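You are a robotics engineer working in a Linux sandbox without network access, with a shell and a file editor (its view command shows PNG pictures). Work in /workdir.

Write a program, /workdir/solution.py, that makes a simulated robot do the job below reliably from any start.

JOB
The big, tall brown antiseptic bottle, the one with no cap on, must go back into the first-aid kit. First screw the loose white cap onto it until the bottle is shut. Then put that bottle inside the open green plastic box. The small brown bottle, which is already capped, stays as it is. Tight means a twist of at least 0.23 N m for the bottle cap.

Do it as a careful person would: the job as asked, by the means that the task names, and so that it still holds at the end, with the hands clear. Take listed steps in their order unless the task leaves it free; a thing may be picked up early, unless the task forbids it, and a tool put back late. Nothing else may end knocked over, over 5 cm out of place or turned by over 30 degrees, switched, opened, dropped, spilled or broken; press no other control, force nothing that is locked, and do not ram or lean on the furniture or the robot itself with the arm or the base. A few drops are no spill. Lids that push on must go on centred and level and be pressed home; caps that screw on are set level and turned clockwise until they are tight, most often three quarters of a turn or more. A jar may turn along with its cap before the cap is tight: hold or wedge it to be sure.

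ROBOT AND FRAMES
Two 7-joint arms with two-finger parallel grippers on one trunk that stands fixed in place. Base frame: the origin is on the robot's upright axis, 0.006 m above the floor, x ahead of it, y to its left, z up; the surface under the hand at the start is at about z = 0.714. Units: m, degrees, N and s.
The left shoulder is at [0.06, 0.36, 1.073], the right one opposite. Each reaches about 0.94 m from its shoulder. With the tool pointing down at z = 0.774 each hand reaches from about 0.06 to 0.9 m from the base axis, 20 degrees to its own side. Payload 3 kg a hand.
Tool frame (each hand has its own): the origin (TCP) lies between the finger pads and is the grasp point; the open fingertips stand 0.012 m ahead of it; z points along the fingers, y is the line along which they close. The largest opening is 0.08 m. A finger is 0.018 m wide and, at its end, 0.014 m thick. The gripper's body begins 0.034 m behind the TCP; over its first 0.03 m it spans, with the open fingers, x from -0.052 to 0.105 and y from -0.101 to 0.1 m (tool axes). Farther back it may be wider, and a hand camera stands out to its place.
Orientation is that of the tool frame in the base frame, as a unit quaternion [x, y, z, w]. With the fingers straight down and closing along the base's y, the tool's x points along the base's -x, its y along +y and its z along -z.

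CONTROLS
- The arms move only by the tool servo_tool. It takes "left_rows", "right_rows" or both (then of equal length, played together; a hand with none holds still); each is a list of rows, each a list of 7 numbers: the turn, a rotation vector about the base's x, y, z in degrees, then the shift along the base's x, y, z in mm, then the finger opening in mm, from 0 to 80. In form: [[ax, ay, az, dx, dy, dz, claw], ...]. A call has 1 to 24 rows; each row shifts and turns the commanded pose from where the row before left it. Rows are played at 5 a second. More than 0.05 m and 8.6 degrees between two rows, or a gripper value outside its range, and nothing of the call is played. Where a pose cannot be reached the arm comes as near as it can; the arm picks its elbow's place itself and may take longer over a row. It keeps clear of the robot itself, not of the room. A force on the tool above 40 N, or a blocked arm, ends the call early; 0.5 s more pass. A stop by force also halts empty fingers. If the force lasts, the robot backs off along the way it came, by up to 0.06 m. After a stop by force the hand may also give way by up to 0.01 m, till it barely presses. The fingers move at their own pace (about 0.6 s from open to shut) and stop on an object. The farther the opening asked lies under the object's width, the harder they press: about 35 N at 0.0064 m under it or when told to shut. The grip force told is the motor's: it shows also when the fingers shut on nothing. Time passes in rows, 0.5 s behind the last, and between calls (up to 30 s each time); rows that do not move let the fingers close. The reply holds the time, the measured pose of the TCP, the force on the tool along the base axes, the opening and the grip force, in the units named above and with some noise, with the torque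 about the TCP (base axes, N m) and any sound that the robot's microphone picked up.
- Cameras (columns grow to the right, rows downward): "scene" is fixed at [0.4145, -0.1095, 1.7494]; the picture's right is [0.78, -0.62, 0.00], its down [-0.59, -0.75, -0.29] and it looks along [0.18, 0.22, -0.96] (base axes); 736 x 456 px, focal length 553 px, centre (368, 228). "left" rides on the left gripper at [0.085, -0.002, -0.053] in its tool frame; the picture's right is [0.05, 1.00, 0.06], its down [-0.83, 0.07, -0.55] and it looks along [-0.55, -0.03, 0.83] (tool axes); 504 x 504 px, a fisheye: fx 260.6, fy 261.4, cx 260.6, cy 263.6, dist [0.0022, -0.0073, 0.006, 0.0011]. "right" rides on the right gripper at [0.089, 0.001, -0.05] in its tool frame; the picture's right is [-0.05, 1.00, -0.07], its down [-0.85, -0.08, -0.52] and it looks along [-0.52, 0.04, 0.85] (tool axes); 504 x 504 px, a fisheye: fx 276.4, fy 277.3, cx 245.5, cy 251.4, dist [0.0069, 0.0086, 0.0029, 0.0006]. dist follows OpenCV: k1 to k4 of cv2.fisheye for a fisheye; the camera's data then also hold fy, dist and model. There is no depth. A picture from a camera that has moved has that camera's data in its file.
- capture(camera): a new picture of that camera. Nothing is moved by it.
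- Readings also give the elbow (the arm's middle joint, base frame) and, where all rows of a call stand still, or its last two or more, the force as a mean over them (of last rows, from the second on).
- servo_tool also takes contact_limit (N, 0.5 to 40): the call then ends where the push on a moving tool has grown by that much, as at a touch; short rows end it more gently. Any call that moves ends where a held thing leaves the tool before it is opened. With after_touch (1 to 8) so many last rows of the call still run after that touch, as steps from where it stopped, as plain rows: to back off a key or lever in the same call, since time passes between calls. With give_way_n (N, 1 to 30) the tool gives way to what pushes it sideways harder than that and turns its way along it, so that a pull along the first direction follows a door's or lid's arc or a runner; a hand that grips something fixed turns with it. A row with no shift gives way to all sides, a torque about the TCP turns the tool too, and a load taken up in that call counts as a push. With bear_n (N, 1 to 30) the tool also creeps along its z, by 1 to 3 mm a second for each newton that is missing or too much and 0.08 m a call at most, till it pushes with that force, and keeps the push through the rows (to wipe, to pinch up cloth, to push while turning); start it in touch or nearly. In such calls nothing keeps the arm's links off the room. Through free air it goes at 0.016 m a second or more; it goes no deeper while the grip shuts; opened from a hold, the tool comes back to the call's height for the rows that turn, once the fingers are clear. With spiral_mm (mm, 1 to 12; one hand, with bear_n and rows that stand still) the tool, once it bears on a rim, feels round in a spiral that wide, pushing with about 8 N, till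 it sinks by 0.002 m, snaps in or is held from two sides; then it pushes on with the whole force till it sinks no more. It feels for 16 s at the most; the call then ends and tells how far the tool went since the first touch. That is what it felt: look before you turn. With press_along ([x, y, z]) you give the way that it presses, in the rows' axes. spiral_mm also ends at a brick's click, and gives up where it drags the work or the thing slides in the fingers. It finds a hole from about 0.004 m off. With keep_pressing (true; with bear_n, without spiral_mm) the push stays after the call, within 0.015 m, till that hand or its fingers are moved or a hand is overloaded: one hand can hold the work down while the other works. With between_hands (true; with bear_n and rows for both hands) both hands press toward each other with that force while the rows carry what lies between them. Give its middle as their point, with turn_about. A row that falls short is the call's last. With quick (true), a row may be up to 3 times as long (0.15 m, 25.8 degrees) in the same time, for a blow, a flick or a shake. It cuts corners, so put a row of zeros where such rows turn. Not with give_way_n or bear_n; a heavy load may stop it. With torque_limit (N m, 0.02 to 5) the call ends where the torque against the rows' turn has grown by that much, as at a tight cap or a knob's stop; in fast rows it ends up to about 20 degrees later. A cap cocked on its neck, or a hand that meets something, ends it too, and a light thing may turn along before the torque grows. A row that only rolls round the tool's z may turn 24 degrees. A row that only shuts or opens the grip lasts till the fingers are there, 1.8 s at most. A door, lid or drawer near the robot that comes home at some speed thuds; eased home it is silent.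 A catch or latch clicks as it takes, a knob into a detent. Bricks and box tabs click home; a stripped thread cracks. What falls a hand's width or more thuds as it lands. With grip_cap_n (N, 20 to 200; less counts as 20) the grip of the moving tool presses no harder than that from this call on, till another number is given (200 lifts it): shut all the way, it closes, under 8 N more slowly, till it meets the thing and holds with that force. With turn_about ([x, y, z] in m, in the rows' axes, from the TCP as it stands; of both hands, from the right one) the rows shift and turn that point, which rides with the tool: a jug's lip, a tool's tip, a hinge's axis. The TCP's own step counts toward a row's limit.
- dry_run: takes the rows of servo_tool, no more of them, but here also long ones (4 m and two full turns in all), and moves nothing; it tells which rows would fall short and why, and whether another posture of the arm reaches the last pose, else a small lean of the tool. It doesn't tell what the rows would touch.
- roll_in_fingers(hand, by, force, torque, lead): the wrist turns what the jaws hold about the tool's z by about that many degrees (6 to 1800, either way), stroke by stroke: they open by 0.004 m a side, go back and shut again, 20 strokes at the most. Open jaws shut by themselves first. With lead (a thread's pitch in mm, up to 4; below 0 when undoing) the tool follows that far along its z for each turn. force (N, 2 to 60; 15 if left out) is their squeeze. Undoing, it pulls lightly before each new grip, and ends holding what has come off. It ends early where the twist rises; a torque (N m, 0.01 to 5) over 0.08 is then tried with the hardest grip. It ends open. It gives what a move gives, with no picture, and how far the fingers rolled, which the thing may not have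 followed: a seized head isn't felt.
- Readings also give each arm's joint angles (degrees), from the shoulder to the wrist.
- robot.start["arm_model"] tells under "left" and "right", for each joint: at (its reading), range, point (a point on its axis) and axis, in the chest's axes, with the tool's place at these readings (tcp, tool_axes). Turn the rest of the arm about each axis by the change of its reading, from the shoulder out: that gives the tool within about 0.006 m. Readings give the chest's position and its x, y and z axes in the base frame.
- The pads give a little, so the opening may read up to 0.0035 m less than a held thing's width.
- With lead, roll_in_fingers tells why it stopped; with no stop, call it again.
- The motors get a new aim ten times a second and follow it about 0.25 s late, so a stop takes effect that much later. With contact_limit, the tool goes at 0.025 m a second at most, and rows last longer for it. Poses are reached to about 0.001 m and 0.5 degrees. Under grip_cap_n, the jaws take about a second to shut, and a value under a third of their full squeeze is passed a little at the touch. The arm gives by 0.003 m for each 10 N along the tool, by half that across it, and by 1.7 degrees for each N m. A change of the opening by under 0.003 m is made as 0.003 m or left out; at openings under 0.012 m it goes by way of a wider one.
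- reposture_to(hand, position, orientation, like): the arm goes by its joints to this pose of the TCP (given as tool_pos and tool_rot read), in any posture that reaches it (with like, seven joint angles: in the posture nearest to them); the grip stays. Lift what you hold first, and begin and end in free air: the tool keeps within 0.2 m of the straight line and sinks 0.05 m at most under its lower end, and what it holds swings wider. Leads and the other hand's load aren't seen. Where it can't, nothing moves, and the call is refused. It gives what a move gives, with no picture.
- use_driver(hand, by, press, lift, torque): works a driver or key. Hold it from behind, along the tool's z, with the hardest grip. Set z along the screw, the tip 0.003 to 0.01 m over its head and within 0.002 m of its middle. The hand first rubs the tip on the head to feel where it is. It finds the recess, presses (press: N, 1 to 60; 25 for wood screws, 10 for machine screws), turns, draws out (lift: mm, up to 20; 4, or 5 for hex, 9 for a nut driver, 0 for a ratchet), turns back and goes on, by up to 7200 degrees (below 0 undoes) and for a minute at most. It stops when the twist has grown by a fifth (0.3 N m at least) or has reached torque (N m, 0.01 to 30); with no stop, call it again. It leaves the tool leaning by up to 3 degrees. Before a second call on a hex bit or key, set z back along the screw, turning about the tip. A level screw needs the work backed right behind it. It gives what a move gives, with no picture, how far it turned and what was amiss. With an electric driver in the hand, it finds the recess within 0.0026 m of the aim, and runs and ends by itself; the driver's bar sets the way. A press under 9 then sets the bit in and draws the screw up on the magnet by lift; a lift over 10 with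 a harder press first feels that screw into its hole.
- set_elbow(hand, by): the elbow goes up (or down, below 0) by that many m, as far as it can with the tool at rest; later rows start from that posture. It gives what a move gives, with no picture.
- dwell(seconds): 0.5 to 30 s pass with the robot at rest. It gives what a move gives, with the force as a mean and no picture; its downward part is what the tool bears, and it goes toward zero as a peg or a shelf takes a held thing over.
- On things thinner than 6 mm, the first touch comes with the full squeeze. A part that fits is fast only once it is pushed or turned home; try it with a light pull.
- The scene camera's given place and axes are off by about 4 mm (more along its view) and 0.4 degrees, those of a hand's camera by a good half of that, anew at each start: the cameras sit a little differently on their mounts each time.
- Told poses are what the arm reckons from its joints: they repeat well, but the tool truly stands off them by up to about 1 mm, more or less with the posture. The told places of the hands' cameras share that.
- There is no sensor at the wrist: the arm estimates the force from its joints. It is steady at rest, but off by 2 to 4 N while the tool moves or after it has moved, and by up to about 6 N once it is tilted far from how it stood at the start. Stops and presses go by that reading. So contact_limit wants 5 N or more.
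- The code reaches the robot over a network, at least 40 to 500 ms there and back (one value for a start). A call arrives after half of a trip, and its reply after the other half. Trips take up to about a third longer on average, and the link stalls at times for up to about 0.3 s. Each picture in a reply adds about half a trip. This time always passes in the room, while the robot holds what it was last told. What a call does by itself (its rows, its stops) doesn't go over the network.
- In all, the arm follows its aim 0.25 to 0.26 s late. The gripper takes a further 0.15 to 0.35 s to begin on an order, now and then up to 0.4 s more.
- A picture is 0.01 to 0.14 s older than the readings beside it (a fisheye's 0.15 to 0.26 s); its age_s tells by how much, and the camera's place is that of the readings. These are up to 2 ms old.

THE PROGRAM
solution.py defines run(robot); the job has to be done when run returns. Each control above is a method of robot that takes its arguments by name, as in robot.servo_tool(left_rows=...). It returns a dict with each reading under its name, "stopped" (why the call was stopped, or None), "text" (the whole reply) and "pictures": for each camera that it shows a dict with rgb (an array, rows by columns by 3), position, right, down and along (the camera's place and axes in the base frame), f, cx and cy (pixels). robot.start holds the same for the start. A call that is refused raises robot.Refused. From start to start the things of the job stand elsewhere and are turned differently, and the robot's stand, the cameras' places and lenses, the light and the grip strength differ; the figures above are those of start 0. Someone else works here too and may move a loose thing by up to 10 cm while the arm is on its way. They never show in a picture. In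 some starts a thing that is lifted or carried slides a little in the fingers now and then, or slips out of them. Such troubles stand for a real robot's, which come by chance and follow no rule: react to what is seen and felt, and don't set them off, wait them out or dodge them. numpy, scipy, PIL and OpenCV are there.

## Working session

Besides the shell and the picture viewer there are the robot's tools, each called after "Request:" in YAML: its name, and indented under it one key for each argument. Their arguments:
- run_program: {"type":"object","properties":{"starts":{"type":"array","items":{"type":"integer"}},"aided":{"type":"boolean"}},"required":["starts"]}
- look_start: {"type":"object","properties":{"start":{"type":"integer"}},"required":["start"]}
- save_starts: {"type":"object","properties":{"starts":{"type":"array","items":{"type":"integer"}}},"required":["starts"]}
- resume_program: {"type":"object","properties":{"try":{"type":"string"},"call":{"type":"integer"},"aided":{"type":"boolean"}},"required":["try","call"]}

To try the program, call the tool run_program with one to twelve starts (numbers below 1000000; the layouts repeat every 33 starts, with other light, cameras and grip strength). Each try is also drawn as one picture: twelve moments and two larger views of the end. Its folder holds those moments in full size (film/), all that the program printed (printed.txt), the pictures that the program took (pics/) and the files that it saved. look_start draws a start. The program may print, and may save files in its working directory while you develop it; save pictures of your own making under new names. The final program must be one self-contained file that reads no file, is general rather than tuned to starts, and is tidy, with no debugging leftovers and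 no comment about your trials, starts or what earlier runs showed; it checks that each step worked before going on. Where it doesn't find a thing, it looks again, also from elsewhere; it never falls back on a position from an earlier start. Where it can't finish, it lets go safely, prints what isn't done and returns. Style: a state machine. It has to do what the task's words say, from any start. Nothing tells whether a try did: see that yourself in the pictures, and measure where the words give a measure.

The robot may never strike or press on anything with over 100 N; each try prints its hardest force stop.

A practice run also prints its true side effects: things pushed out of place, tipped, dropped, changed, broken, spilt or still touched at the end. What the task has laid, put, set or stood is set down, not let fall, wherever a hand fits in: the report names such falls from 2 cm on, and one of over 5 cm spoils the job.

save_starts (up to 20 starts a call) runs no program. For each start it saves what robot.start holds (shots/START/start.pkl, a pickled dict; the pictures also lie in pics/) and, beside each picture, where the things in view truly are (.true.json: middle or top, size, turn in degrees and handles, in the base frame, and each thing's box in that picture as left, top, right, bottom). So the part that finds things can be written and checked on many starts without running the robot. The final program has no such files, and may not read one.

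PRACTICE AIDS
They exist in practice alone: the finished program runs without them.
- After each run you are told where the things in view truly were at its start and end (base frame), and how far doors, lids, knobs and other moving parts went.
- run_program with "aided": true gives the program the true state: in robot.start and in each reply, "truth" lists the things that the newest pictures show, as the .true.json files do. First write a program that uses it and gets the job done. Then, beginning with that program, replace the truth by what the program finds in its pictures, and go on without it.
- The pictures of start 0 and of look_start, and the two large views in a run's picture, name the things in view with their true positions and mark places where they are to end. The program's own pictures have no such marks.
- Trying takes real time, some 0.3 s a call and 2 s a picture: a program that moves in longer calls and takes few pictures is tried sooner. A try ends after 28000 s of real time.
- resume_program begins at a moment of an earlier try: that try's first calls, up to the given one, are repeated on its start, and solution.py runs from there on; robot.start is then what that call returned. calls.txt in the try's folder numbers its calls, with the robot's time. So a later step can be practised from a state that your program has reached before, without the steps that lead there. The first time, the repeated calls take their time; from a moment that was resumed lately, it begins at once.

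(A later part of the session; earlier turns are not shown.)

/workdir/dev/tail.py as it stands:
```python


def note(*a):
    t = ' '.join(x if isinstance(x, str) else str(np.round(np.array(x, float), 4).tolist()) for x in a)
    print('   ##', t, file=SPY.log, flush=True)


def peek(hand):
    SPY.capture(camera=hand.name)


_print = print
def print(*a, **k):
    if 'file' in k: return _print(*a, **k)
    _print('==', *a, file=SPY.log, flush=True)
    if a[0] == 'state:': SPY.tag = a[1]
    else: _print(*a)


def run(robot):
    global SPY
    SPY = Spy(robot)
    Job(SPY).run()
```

```bash
cd /workdir && ls . dev src runs | head -100 && cat dev/build.sh && wc -l src/*.py solution.py
```

```text
.:
__pycache__
dev
pics
runs
shots
solution.py
src
start0

dev:
aided.py
base.py
build.sh
collect.py
e1.py
e2.py
e3.py
kin.py
m1.png
m2.png
m3.png
mont.py
off.py
sn.py
spy.py
src_v1
summ.py
tail.py

runs:
003_start0
004_start0
005_start0
006_start0
007_start0
008_start0
009_start0
010_start0
011_start1
011_start25
011_start27
011_start4
012_start100
012_start114
012_start116
012_start129
012_start151
012_start159
012_start205
012_start317
012_start423
012_start555
013_start1001
013_start1002
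013_start1010
014_start2000
014_start2001
014_start2002
014_start2003
014_start2004
014_start2005
014_start2006
014_start2007
014_start2008
014_start2009
014_start2010
014_start2011
015_start2001
015_start2002
015_start2005
015_start2007
015_start2009
015_start2010
016_start2004
016_start2005
016_start2007
016_start2008
016_start2011

src:
arms.py
head.py
job.py
things.py
vision.py
#!/bin/bash
# dev build: with logging.  "final": strips the development lines.
cd /workdir
if [ "$1" = final ]; then cat src/{head,arms,vision,things,job}.py | grep -vE '^\s*(note|peek)\(' > solution.py
else cat src/{head,arms,vision,things,job}.py dev/spy.py dev/tail.py $1 > solution.py; fi
python3 -m py_compile solution.py && wc -l solution.py
   185 src/arms.py
    54 src/head.py
   523 src/job.py
   144 src/things.py
   209 src/vision.py
  1161 solution.py
  2276 total
```

```bash
cd /workdir && cat src/head.py src/arms.py src/vision.py
```

```text
"""Screws the loose cap onto the tall antiseptic bottle and stands the bottle in the first-aid box.

The bottle is stood on a clear patch of the table, where the right hand holds it while the left hand seats the
cap and turns it tight. The left hand then carries it to a bare part of the box's floor. The steps are the states
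of a state machine (class Job); each one checks its outcome and names the state that follows.
"""
from collections import Counter
from copy import copy
from typing import NamedTuple

import cv2
import numpy as np
from scipy import ndimage
from scipy.spatial.transform import Rotation

UP = np.array([0.0, 0.0, 1.0])


def heading(degrees):
    return np.array([np.cos(np.radians(degrees)), np.sin(np.radians(degrees)), 0.0])


def bearing(vector):
    return float(np.degrees(np.arctan2(vector[1], vector[0])))


def wrap(degrees, period=360.0):
    return (degrees + period / 2) % period - period / 2


def norm(vectors):
    return np.linalg.norm(vectors, axis=-1)


def apart(places, other):
    """The level distance."""
    return norm((places - other)[..., :2])


def unit(vectors):
    return vectors / (norm(vectors)[..., None] + 1e-12)


def turned(degrees):
    return Rotation.from_euler("z", degrees, degrees=True).as_matrix()


def laid(degrees):
    """The axes of a thing that lies with its top toward that heading."""
    return np.column_stack([heading(degrees + 90), UP, heading(degrees)])


def lattice(*axes):
    return np.stack(np.meshgrid(*axes, indexing="ij"), axis=-1)


# ---------------------------------------------------------------- arms

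# Resting pose of each hand: position, azimuth, joint angles.
REST = {"left": ((0.56, 0.30, 1.12), 90.0, (4, -8, 2, 120, 0, 68, -83)),
        "right": ((0.56, -0.36, 1.12), 270.0, (0, -8, 0, 120, 0, 68, -90))}


def attitude(azimuth, lean=0.0):
    """Tool axes with the camera toward azimuth and the fingers leaning that way from straight down."""
    out, a = heading(azimuth), np.radians(lean)
    x, z = out * np.cos(a) + UP * np.sin(a), out * np.sin(a) - UP * np.cos(a)
    return np.column_stack([x, np.cross(z, x), z])


class Pose(NamedTuple):
    """A pose of the tool in which the jaws close along a level line."""
    pos: np.ndarray
    azimuth: float
    lean: float = 0.0

    @property
    def axes(self):
        return attitude(self.azimuth, self.lean)

    def raised(self, height):
        return self._replace(pos=self.pos + UP * height)

    def backed(self, distance):
        return self._replace(pos=self.pos - self.axes[:, 2] * distance)


class Hand:
    """One arm. While it carries something, taken_at is the pose where it took it."""

    def __init__(self, robot, readings, name):
        self.robot, self.readings, self.name = robot, readings, name
        self.rest, self.mid_azimuth, self.rest_joints = REST[name]
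        self.camera_offset = np.zeros(3)
        self.claw, self.taken_at, self.let_go_at = 80.0, None, None
        self.resync()

    pos = property(lambda self: np.array(self.readings[self.name + "_tool_pos"]))
    axes = property(lambda self: Rotation.from_quat(self.readings[self.name + "_tool_rot"]).as_matrix())
    width = property(lambda self: self.readings[self.name + "_gripper_width"])
    force = property(lambda self: np.array(self.readings[self.name + "_wrist_force"]))
    twist = property(lambda self: self.readings[self.name + "_torque"][2])

    def wrapped(self, azimuth):
        """The same azimuth, counted within the wrist's range."""
        return self.mid_azimuth + wrap(azimuth - self.mid_azimuth)

    def resync(self):
        """Takes the measured pose as the commanded one."""
        self.goal, self.goal_axes = self.pos, self.axes
        _, y, z = self.goal_axes.T
        self.azimuth = self.wrapped(bearing(y) + 90)
        self.lean = np.degrees(np.arctan2(z @ heading(self.azimuth), -z[2]))

    def call(self, control, **arguments):
        reply = getattr(self.robot, control)(**arguments)
        self.readings.update(reply)
        return reply

    def play(self, rows, **options):
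        return self.call("servo_tool", **{self.name + "_rows": rows}, **options)

    def rows_to(self, pos, azimuth, lean, step, turn):
        """Rows to a pose, each with the pose it commands. Rounding is carried from row to row."""
        swing = np.hypot(azimuth - self.azimuth, lean - self.lean)
        count = int(max(1, np.ceil(norm(pos - self.goal) / step), np.ceil(swing / turn)))
        at, axes, rows = self.goal, self.goal_axes, []
        for share in np.arange(1, count + 1) / count:
            wanted = attitude(self.azimuth + share * (azimuth - self.azimuth), self.lean + share * (lean - self.lean))
            spin = Rotation.from_matrix(wanted @ axes.T).as_rotvec(degrees=True)
            spin = (spin * min(1.0, 8.4 / (norm(spin) + 1e-9))).round(1)
            shift = ((self.goal + share * (pos - self.goal) - at) * 1000).round(1)
            at, axes = at + shift / 1000, Rotation.from_rotvec(spin, degrees=True).as_matrix() @ axes
            rows.append(([*map(float, spin), *map(float, shift), self.claw], at, axes))
        return rows

    def move(self, pos, azimuth=None, lean=None, step=0.04, turn=7.5, **options):
        """Goes straight to a pose. Returns False if the move ended early or fell short."""
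        azimuth = self.azimuth if azimuth is None else self.wrapped(azimuth)
        lean = self.lean if lean is None else lean
        rows = self.rows_to(np.asarray(pos, float), azimuth, lean, step, turn)
        for first in range(0, len(rows), 24):
            part = rows[first:first + 24]
            reply = self.play([row for row, _, _ in part], **options)
            if reply["stopped"] or "out of reach" in reply["text"]:
                self.resync()
                return False
            _, self.goal, self.goal_axes = part[-1]
        self.azimuth, self.lean = azimuth, lean
        return True

    def settle(self, pos, azimuth=None, lean=None, within=0.0005):
        """Moves to a pose in free air and trims what the arm misses it by."""
        if not self.move(pos, azimuth, lean, step=0.02):
            return False
        for _ in range(4):
            miss = self.pos - pos
            if norm(miss[:2]) < within and abs(miss[2]) < 0.001:
                break
            self.goal = self.goal + 0.6 * miss
            self.move(pos)
        return True

    def reaches(self, *poses):
        ghost, rows = copy(self), []
        for pos, azimuth, lean in poses:
            rows += ghost.rows_to(pos, self.wrapped(azimuth), lean, step=0.2, turn=50)
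            (_, ghost.goal, ghost.goal_axes), ghost.azimuth, ghost.lean = rows[-1], self.wrapped(azimuth), lean
        return "every row is in reach" in self.robot.dry_run(**{self.name + "_rows": [row for row, _, _ in rows]})["text"]

    def jaws(self, opening_mm, force=200):
        """Opens or shuts the jaws and returns the opening once they have come to rest."""
        self.claw = float(opening_mm)
        for _ in range(3):
            self.play([[0, 0, 0, 0, 0, 0, self.claw]], grip_cap_n=force)
            if abs(self.width * 1000 - self.claw) < 2 or (self.claw == 0 and self.readings[self.name + "_grip_force"] > 10):
                break
        return self.width

    def grip(self, size, force=200):
        """Closes gently on a thing of about that size and returns the width held."""
        if self.width > size + 0.014:
            self.jaws(round(size * 1000) + 10)
        self.jaws(0, 20)
        return self.jaws(0, force) if force > 20 else self.width

    def press(self, newtons, rows=4, **options):
        """Creeps along the fingers until the tool pushes with that force."""
        self.play([[0, 0, 0, 0, 0, 0, self.claw]] * rows, bear_n=newtons, **options)
        self.goal = self.pos

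    def travel(self, pos, azimuth, lean=0.0, over=0.0):
        """Goes to a pose; a longer way is covered no lower than over."""
        if norm((pos - self.goal)[:2]) > 0.08:
            if self.goal[2] < over - 0.01 and not self.move([*self.goal[:2], over]):
                return False
            if pos[2] < over - 0.01 and not self.move([*pos[:2], over], azimuth, lean):
                return False
        return self.move(pos, azimuth, lean)

    def pick_up(self, grip, size, force=200):
        """Goes along the fingers to a pose and shuts them. If they hold nothing of that size, they draw back again."""
        self.claw = min(80.0, round(size * 1000) + 30.0)
        there = norm(self.goal - grip.pos) < 0.002 or self.move(*grip.backed(0.03)) and self.move(*grip, step=0.005, contact_limit=12)
        if there and abs(self.grip(size, force) - size) < 0.004:
            self.taken_at = grip
            return True
        self.let_go()
        return False

    def carry(self, rest, lift):
        """Lifts the load and brings it over a pose. Returns whether it got there in the fingers."""
        return self.move(*self.taken_at.raised(lift), step=min(0.025, lift / 4)) and self.move(*rest.raised(lift), step=0.015, turn=6)

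    def set_down(self, rest):
        """Lowers the load, if it is still held, until it rests at about that pose, and lets go."""
        if self.width > 0.008 and self.move([*rest.pos[:2], self.goal[2]], rest.azimuth, rest.lean, step=0.015):
            if self.goal[2] < rest.pos[2] + 0.035 or self.move(*rest.raised(0.03), step=0.015):
                self.move(*rest.raised(-0.001), step=0.002, contact_limit=8)
        self.let_go()

    def let_go(self):
        self.let_go_at = self.pos
        self.jaws(min(80, round(self.width * 1000) + 24))
        self.move(self.goal - self.goal_axes[:, 2] * 0.06, step=0.015)
        self.claw, self.taken_at = 80.0, None

    def park(self):
        """Goes up and to the side, from where the camera overlooks the table."""
        if norm(self.goal - self.rest) < 0.002:
            return
        self.travel(np.array(self.rest), self.mid_azimuth, over=self.rest[2] - 0.16)
        if np.abs(np.subtract(self.readings[self.name + "_joint angles"], self.rest_joints)).max() > 20:
            try:
                self.call("reposture_to", hand=self.name, position=list(self.rest), like=list(self.rest_joints),
                          orientation=Rotation.from_matrix(attitude(self.mid_azimuth)).as_quat().tolist())
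            except self.robot.Refused:
                return
            self.resync()


# ---------------------------------------------------------------- pictures

# Weights on the logarithms of red, green and blue that make a thing stand out from its surroundings.
AMBER = (0.6, -0.2, -0.4)
BROWN = (0.5, -0.5, -0.7)
PALE = (-0.5, 0.3, 1.0)
GREY = (-1.3, 0.0, 1.3)
GREEN = (-1.0, 1.3, -0.3)
DARK = (-0.3, -0.4, -0.3)


class View:
    """A picture with the pose of its camera."""

    def __init__(self, picture, hand=None):
        self.lens, self.hand, self.maps = picture, hand, {}
        self.tone = np.log(cv2.GaussianBlur(np.asarray(picture["rgb"], np.float32), (0, 0), 0.8) + 10)
        self.axes = np.column_stack([picture[key] for key in ("right", "down", "along")])
        self.eye = np.array(picture["position"], float)
        if hand:
            self.tool_pos, self.tool_axes, self.opening = hand.pos, hand.axes, hand.width
            self.eye += hand.axes @ hand.camera_offset

    def since(self, earlier):
        """A picture that is dark where this one differs from an earlier one of the same fixed camera."""
        view, change = copy(self), self.tone - earlier.tone
        view.tone, view.maps = -cv2.GaussianBlur(np.abs(change - np.median(change, axis=(0, 1))), (0, 0), 1.5), {}
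        return view

    def project(self, points):
        """Columns, rows and angles off the optical axis."""
        lens = self.lens
        x, y, z = np.moveaxis((points - self.eye) @ self.axes, -1, 0)
        radius = np.hypot(x, y) + 1e-12
        angle = np.arctan2(radius, z)
        if lens.get("model") == "fisheye":
            spread = angle * np.polyval([*lens["dist"][::-1], 1.0], angle ** 2) / radius
        else:
            spread = 1 / np.maximum(z, 1e-6)
        return lens["f"] * x * spread + lens["cx"], lens.get("fy", lens["f"]) * y * spread + lens["cy"], angle

    def sample(self, points, cue):
        if cue not in self.maps:
            self.maps[cue] = self.tone @ np.float32(cue)
        columns, rows, _ = self.project(points)
        return ndimage.map_coordinates(self.maps[cue], [rows, columns], order=1, mode="nearest")

    def sees(self, points):
        """Which points lie in the picture and are not hidden by the camera's own gripper."""
        columns, rows, angle = self.project(points)
        height, width, _ = self.tone.shape
        seen = (angle < 1.0) & (columns > 3) & (columns < width - 4) & (rows > 3) & (rows < height - 4)
        if self.hand:
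            eye, local = (self.eye - self.tool_pos) @ self.tool_axes, (points - self.tool_pos) @ self.tool_axes
            for plane in (0.010, -0.010):
                share = (eye[0] - plane) / np.maximum(eye[0] - local[..., 0], 1e-6)
                aside = np.abs(eye[1] + share * (local[..., 1] - eye[1])) - self.opening / 2
                ahead = eye[2] + share * (local[..., 2] - eye[2])
                finger = (ahead < 0.013) & (np.abs(aside - 0.006 + 0.7 * np.minimum(ahead + 0.002, 0)) < 0.009)
                seen &= ~((share < 1) & (finger | (ahead < -0.036)))
        return seen

    def pixel(self, points):
        """The size of a pixel at those points."""
        return np.linalg.norm(points - self.eye, axis=-1) / self.lens["f"]

    def edges(self, points, normals, cue, reach):
        """How far along each normal the cue falls most steeply, and by how much."""
        pixel = self.pixel(points)
        count = int(max(4, 2 * reach / pixel.mean()))
        steps = np.arange(-count - 3, count + 4) / 2
        profile = self.sample(points[:, None] + (pixel[:, None] * steps)[..., None] * normals[:, None], cue)
        fall = profile[:, :-4] - profile[:, 4:]
        best = 1 + np.argmax((fall * (1 - 2 * (steps[2:-2] / count) ** 2))[:, 1:-1], axis=1)
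        before, peak, after = (fall[np.arange(len(best)), best + k] for k in (-1, 0, 1))
        fine = np.clip((after - before) / np.maximum(2 * (2 * peak - before - after), 1e-6), -1, 1)
        return (steps[best + 2] + fine / 2) * pixel, peak

    def spots(self, centres, radius, margin, cue):
        """How far a ball at each centre stands out from a ring round it; 0 where it is out of sight."""
        across = unit(np.cross(centres - self.eye, self.axes[:, 1]))
        along = np.cross(across, unit(centres - self.eye))
        ring = [np.cos(a) * across + np.sin(a) * along for a in np.radians(np.arange(0, 360, 36))]
        inside = np.sort([self.sample(centres + 0.5 * radius * way, cue) for way in ring[::2]], axis=0)
        outside = np.sort([self.sample(centres + (radius + margin) * way, cue) for way in ring], axis=0)
        return (inside[1] - outside[-3]) * self.sees(centres)


class Border:
    """The border of a patch: a path in mm that runs anticlockwise round it, seen from the side that it faces."""

    def __init__(self, cue, path, faces=None):
        path = np.array(path) / 1000
        path = np.vstack([np.linspace(a, b, 2 + int(norm(b - a) / 0.002))[:-1] for a, b in zip(path, path[1:])] + [path[-1:]])
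        self.cue, self.faces = cue, faces
        self.points, self.tangents = (path[1:] + path[:-1]) / 2, np.diff(path, axis=0)

    def trace(self, eye):
        rays = unit(eye - self.points)
        shown = np.full(len(rays), True) if self.faces is None else rays @ self.faces > 0.12
        return self.points[shown], unit(np.cross(self.tangents, rays))[shown]


class Solid:
    """A stack of rings, of which the silhouette shows."""

    def __init__(self, cue, rings):
        rings = np.array(rings, float)
        levels = np.linspace(rings[0, 0], rings[-1, 0], 2 + int((rings[-1, 0] - rings[0, 0]) / 4))
        mesh = np.array([ring(*(np.interp(level, rings[:, 0], column) for column in rings.T))[:-1] for level in levels])
        mesh = np.concatenate([mesh[:1] * UP, mesh, mesh[-1:] * UP]) / 1000
        beside = np.roll(mesh, -1, axis=1)
        faces = unit(np.cross(beside[:-1] - mesh[1:], beside[1:] - mesh[:-1]))
        level_edges = ((mesh + beside)[1:-1] / 2, faces[:-1], faces[1:])
        rising_edges = ((mesh[1:-2] + mesh[2:-1]) / 2, faces[1:-1], np.roll(faces, 1, axis=1)[1:-1])
        self.cue = cue
        self.points, self.first, self.second = (np.concatenate(pair).reshape(-1, 3) for pair in zip(level_edges, rising_edges))

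    def trace(self, eye):
        one, other = (np.sum(faces * (eye - self.points), axis=1, keepdims=True) for faces in (self.first, self.second))
        shown = (one * other < 0)[:, 0]
        return self.points[shown], unit(self.first * np.abs(other) + self.second * np.abs(one))[shown]


def ring(level, length, width=None, corner=None):
    """A closed path round a circle, or round a rounded rectangle with those half sides."""
    width, corner = width or length, corner or length
    ways = np.array([heading(angle)[:2] for angle in range(1, 360, 2)])
    path = np.vstack([[length, 0], np.sign(ways) * [length - corner, width - corner] + corner * ways, [length, 0]])
    run = np.r_[0, np.cumsum(norm(np.diff(path, axis=0)))]
    marks = np.linspace(0, run[-1], 49)
    return np.column_stack([np.interp(marks, run, path[:, 0]), np.interp(marks, run, path[:, 1]), np.full(49, level)])


class Thing:
    """A model at a pose. Its support is the share of its outline that each picture bears out."""

    def __init__(self, parts, origin, axes=np.eye(3)):
        self.parts, self.origin, self.axes = parts, np.array(origin, float), axes
        self.scale, self.support, self.contrast = 1.0, np.zeros(1), 0.0

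    yaw = property(lambda self: bearing(self.axes[:, 0]))
    axis = property(lambda self: self.axes[:, 2])
    upright = property(lambda self: self.axis[2] > 0.5)
    lying = property(lambda self: abs(self.axis[2]) <= 0.5)

    def outlines(self, view):
        """For each part: the outline points in sight, their outward normals and its cue."""
        for part in self.parts:
            points, normals = part.trace((view.eye - self.origin) @ self.axes / self.scale)
            points, normals = self.origin + self.scale * points @ self.axes.T, normals @ self.axes.T
            seen = view.sees(points)
            if seen.any():
                yield points[seen], normals[seen], part.cue

    def search(self, views, reach, rise=0.0, turns=(0,), step=0.002):
        """Moves to the nearby place and turn where the outline shows the most contrast."""
        level, upward = (step * np.arange(-round(span / step), round(span / step) + 1) for span in (reach, rise))
        shifts, options = lattice(level, level, upward).reshape(-1, 1, 3), []
        for turn in turns:
            trial = Thing(self.parts, self.origin, turned(turn) @ self.axes)
            total, count = np.zeros(len(shifts)), 20
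            for view in views:
                for points, normals, cue in trial.outlines(view):
                    at, gap = points[::2] + shifts, (normals * np.maximum(0.7 * step, 1.2 * view.pixel(points))[:, None])[::2]
                    total += np.tanh((view.sample(at - gap, cue) - view.sample(at + gap, cue)) / 0.25).sum(axis=1)
                    count += len(gap)
            options.append((total.max() / np.sqrt(count), self.origin + shifts[total.argmax(), 0], trial.axes))
        self.contrast, self.origin, self.axes = max(options, key=lambda option: option[0])
        return self

    def fit(self, views, rise=0.0, turn=0.0, tilt=0.0, scale=0.02, reach=0.003):
        """Draws the outline onto the pictures' edges. Rise, turn, tilt and scale say how uncertain these are."""
        freedom, change = np.array([0.05, 0.05, rise, tilt, tilt, turn, scale]), np.zeros(7)
        for span in reach * np.array([1, 1, 0.6, 0.4, 0.4]):
            slopes, misses, falls = self.measure(views, span)
            slopes, step = slopes * freedom, np.zeros(7)
            for tolerance in (4, 2, 1, 0.6):
                weights = np.clip(falls / 0.15, 0, 1) ** 2 / (1 + ((misses - slopes @ step) / tolerance) ** 2) / 4
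                step = np.linalg.solve((slopes.T * weights) @ slopes + np.eye(7), (slopes.T * weights) @ misses - change)
            change += step
            step *= freedom
            self.origin, self.scale = self.origin + step[:3], self.scale * (1 + step[6])
            self.axes = Rotation.from_rotvec(step[3:6]).as_matrix() @ self.axes
        self.support = np.array([self.support_in(view) for view in views])
        return self

    def support_in(self, view):
        _, misses, falls = self.measure([view], 0.0015)
        return np.sum((falls > 0.06) & (np.abs(misses) < 1.3)) / max(len(falls), 30)

    def measure(self, views, span):
        """For each outline point: how it moves with the pose, how far its edge lies off (in pixels), and its contrast."""
        found = [(np.zeros((0, 7)), [], [])]
        for view in views:
            for points, normals, cue in self.outlines(view):
                misses, falls = view.edges(points, normals, cue, span)
                arms, pixel = points - self.origin, np.maximum(view.pixel(points), 0.0005)
                slopes = np.column_stack([normals, np.cross(arms, normals), np.sum(arms * normals, axis=1)])
                found.append((slopes / pixel[:, None], misses / pixel, falls))
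        return map(np.concatenate, zip(*found))


def peaks(score, places, count):
    """The places of the highest local maxima."""
    found = np.argwhere((score == ndimage.maximum_filter(score, 7)) & (score > 0))
    return [places[tuple(at)] for at in sorted(found, key=lambda at: -score[tuple(at)])[:count]]
```

```bash
cd /workdir && cat src/things.py
```

```text
# ---------------------------------------------------------------- things

BOTTLE_HEIGHT, CAPPED_HEIGHT, CAP_HEIGHT, BOX_HEIGHT = 0.1315, 0.1365, 0.0205, 0.074
NECK_WIDTH, CAP_WIDTH, BODY_WIDTH, BODY_LENGTH, BODY_MIDDLE = 0.0175, 0.023, 0.030, 0.052, 0.055


def label(side, half_width, bottom, top):
    """The sides and the top of a label that bends round one of the bottle's wide faces."""
    corners = [(-1, bottom)] + [(share, top) for share in np.linspace(-1, 1, 9)] + [(1, bottom)]
    path = [(side * share * half_width, side * (15.5 - 3 * abs(share) ** 3), level) for share, level in corners]
    return Border(PALE, path, np.array([0, side, 0]))


PAD = np.array([(9.2, 42.5, 8.7), (9.2, 48.5, 8.7), (9.2, 48.5, -5.2), (-9.2, 48.5, -5.2), (-9.2, 42.5, -5.2)])
PADS = [Border(DARK, PAD[::-1]), Border(DARK, PAD * [1, -1, 1])]
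LABELS = [label(-1, 22.3, 45, 78), label(1, 21.3, 40, 71.5)]
MOUTH = [Border(AMBER, ring(0, 8.1), UP)]
CAP_TOP = [Border(PALE, ring(0, 11.5), UP)]
BOTTLE = [Border(AMBER, ring(BOTTLE_HEIGHT * 1000, 8.1), UP), *LABELS]
CAPPED = [Border(PALE, ring(CAPPED_HEIGHT * 1000, 11.5), UP), *LABELS]
CAP = [Solid(GREY, [(-10.25, 11.5), (10.25, 11.5)])]
FALLEN = [Solid(BROWN, [(1, 23, 12, 10), (4, 24.5, 13.5, 11), (84, 24.5, 13.5, 11), (93, 22, 13, 11), (101, 17, 11.5, 10),
                        (109, 8.5, 8.5, 8.5), (116, 8.5, 8.5, 8.5)]), *LABELS]
BOX = [Solid(GREEN, [(0, 105, 60, 20), (66, 112, 67, 25), (70, 116.5, 71, 28), (74, 116.5, 71, 28)])]


def patch(centre, reach_x, reach_y, step):
    """A level grid of places round a centre."""
    return centre + lattice(np.arange(-reach_x, reach_x + step / 2, step), np.arange(-reach_y, reach_y + step / 2, step), [0])[:, :, 0]


def best_first(things):
    return sorted(things, key=lambda thing: -thing.contrast)


def likely_boxes(views, places):
    score = sum(np.clip(view.sample(places + shift, GREEN) - np.median(view.sample(places, GREEN)), 0, 0.4) * view.sees(places + shift)
                for view in views for shift in patch(UP * BOX_HEIGHT / 2, 0.05, 0.05, 0.05).reshape(-1, 3))
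    return best_first(Thing(BOX, place).search(views, 0.072, 0, range(-90, 90, 10), 0.008) for place in peaks(score, places, 2))


def likely_caps(views, places):
    places = places + UP * CAP_HEIGHT
    score = sum(np.clip(ndimage.maximum_filter(view.spots(places, 0.0115, 0.006, PALE), 3), -0.1, 0.3) for view in views)
    return best_first(Thing(CAP_TOP, place).search(views, 0.009, 0.009, step=0.003)
                      for place in peaks(ndimage.gaussian_filter(score, 1), places, 8))


def strayed_caps(views, changes, places):
    """Places where a cap may have come to rest, on any face."""
    places = places + UP * CAP_HEIGHT / 2
    score = sum(np.clip(ndimage.maximum_filter(view.spots(places, 0.013, 0.007, GREY), 3), 0, 0.25) for view in views)
    score += np.clip(5 * changes.spots(places, 0.012, 0.014, DARK), 0, 1)
    return peaks(ndimage.gaussian_filter(score, 1), places, 6)


def cap_pose(views, near):
    """The loose cap that pictures from several sides show within a good hand's width of a place, or None."""
    places = patch(near, 0.12, 0.12, 0.003)
    score = sum(np.clip(view.spots(places, 0.013, 0.007, GREY), 0, 0.25) for view in views)
    options = [Thing(CAP, place, axes).search(views, 0.012, 0.012, (-15, 0, 15), 0.003).fit(views, rise=0.01, turn=0.2, scale=0)
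               for place in [near, *peaks(ndimage.gaussian_filter(score, 1), places, 3)]
               for axes in [np.eye(3), *map(laid, range(0, 180, 45))]]
    cap = max(options, key=lambda option: option.support.mean())
    view = max(views, key=lambda view: abs(unit(view.eye - cap.origin) @ cap.axis))
    end = np.sign((view.eye - cap.origin) @ cap.axis)
    middle, rim = (np.median(view.sample(cap.origin + ring(end * 10.25, radius) @ cap.axes.T / 1000, DARK)) for radius in (5, 10.3))
    hollow = middle > rim + 0.21
    if hollow == (end > 0):
        cap.axes = cap.axes * [1, -1, -1]
    note('cap pose', cap.origin, cap.axis, cap.support, middle - rim, sorted(o.support.mean() for o in options)[-8:])
    return cap if cap.support.mean() > 0.55 else None


def likely_bottles(views, places, model):
    score = sum(np.clip(view.spots(places + UP * 0.095, 0.014, 0.02, BROWN), -0.05, 0.4) +
                np.clip(ndimage.maximum_filter(view.spots(places + UP * BOTTLE_HEIGHT, 0.008, 0.007, model[0].cue), 5), 0, 0.4)
                for view in views)
    return best_first(Thing(model, place).search(views, 0.012, 0.009, range(0, 360, 20), 0.003)
                      for place in peaks(ndimage.gaussian_filter(score, 1), places, 8))


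def likely_fallen_bottle(views, changes, places):
    places = places + UP * BODY_WIDTH / 2
    score = ndimage.gaussian_filter(np.clip(changes.sample(places, DARK), 0, 0.5), 5)
    return best_first(Thing(FALLEN, place - heading(way) * BODY_MIDDLE, laid(way)).search(views, 0.04, step=0.005)
                      for place in peaks(score + 1e-6, places, 8) for way in range(0, 360, 15))[0]


def fallen_bottle(views, guess):
    """The bottle that lies about as guessed, with either label up, or None."""
    options = [Thing(FALLEN, guess.origin, guess.axes @ turned(roll)).search(views, 0.018, 0.009, (-8, -4, 0, 4, 8), 0.003)
               .fit(views, rise=0.01, turn=0.2, tilt=0.05, scale=0) for roll in (0, 180)]
    bottle = max(options, key=lambda option: option.support.mean())
    note('fallen', bottle.origin, bottle.axis, bottle.support)
    return bottle if bottle.support.mean() > 0.4 else None


def sight(view, disc, near):
    """The disc that one picture shows within a good hand's width of where it is expected, or None."""
    places = patch(near, 0.13, 0.13, 0.003)
    score = view.spots(places, norm(disc[0].points[0]), 0.005, disc[0].cue)
    found = [Thing(disc, place).search([view], 0.006).fit([view], scale=0.06) for place in [near, *peaks(score, places, 6)]]
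    found = [thing for thing in found if thing.support[0] > 0.65 and abs(thing.scale - 1) < 0.15]
    return max(found, key=lambda thing: thing.support[0] - norm(thing.origin - near), default=None)


def sight_box(view, near, axes):
    """The box that one picture shows about where it is expected, or None."""
    box = Thing(BOX, near, axes).search([view], 0.12, 0, range(-30, 31, 6), 0.006).fit([view], turn=0.2, reach=0.008)
    note('box', box.origin, box.yaw, box.support, box.scale)
    return box if box.support[0] > 0.45 else None


def roughness(view, places):
    """How sharply the colour changes from place to place."""
    return norm(np.stack([ndimage.gaussian_gradient_magnitude(view.sample(places, cue), 1) for cue in (PALE, GREEN)], axis=-1))


def bare_table(views, wanted, bottle):
    """The place near a wanted one that has the least round it, the bottle aside."""
    places = patch(wanted, 0.12, 0.12, 0.004)
    taken = (np.median([roughness(view, places) for view in views], axis=0) > 0.08) & (apart(places, bottle) > 0.08)
    cost = ndimage.uniform_filter(taken * 1.0, 35) + apart(places, wanted) + (apart(places, wanted) > 0.04)
    return places[np.unravel_index(cost.argmin(), cost.shape)]


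def outside(box, points):
    """How far points lie outside the box; below 0 within it."""
    return np.max(np.abs((points - box.origin) @ box.axes) - [0.117, 0.071, BOX_HEIGHT], axis=-1)


def bare_floor(view, box):
    """The place on the box's floor that leaves the most room round a bottle standing lengthwise."""
    local = patch(UP * 0.003, 0.1, 0.058, 0.002)
    places = box.origin + box.scale * local @ box.axes.T
    green = view.sample(places, GREEN)
    bare = (green > np.percentile(green, 70) - 0.15) & (roughness(view, places) < 0.06)
    bare = ndimage.median_filter(bare, 3)
    room = sum(ndimage.uniform_filter(bare * 1.0, (27 + 2 * margin, 15 + 2 * margin), mode="constant") for margin in range(6))
    score = room - norm(places[..., :2])
    return places[np.unravel_index(score.argmax(), score.shape)]
```

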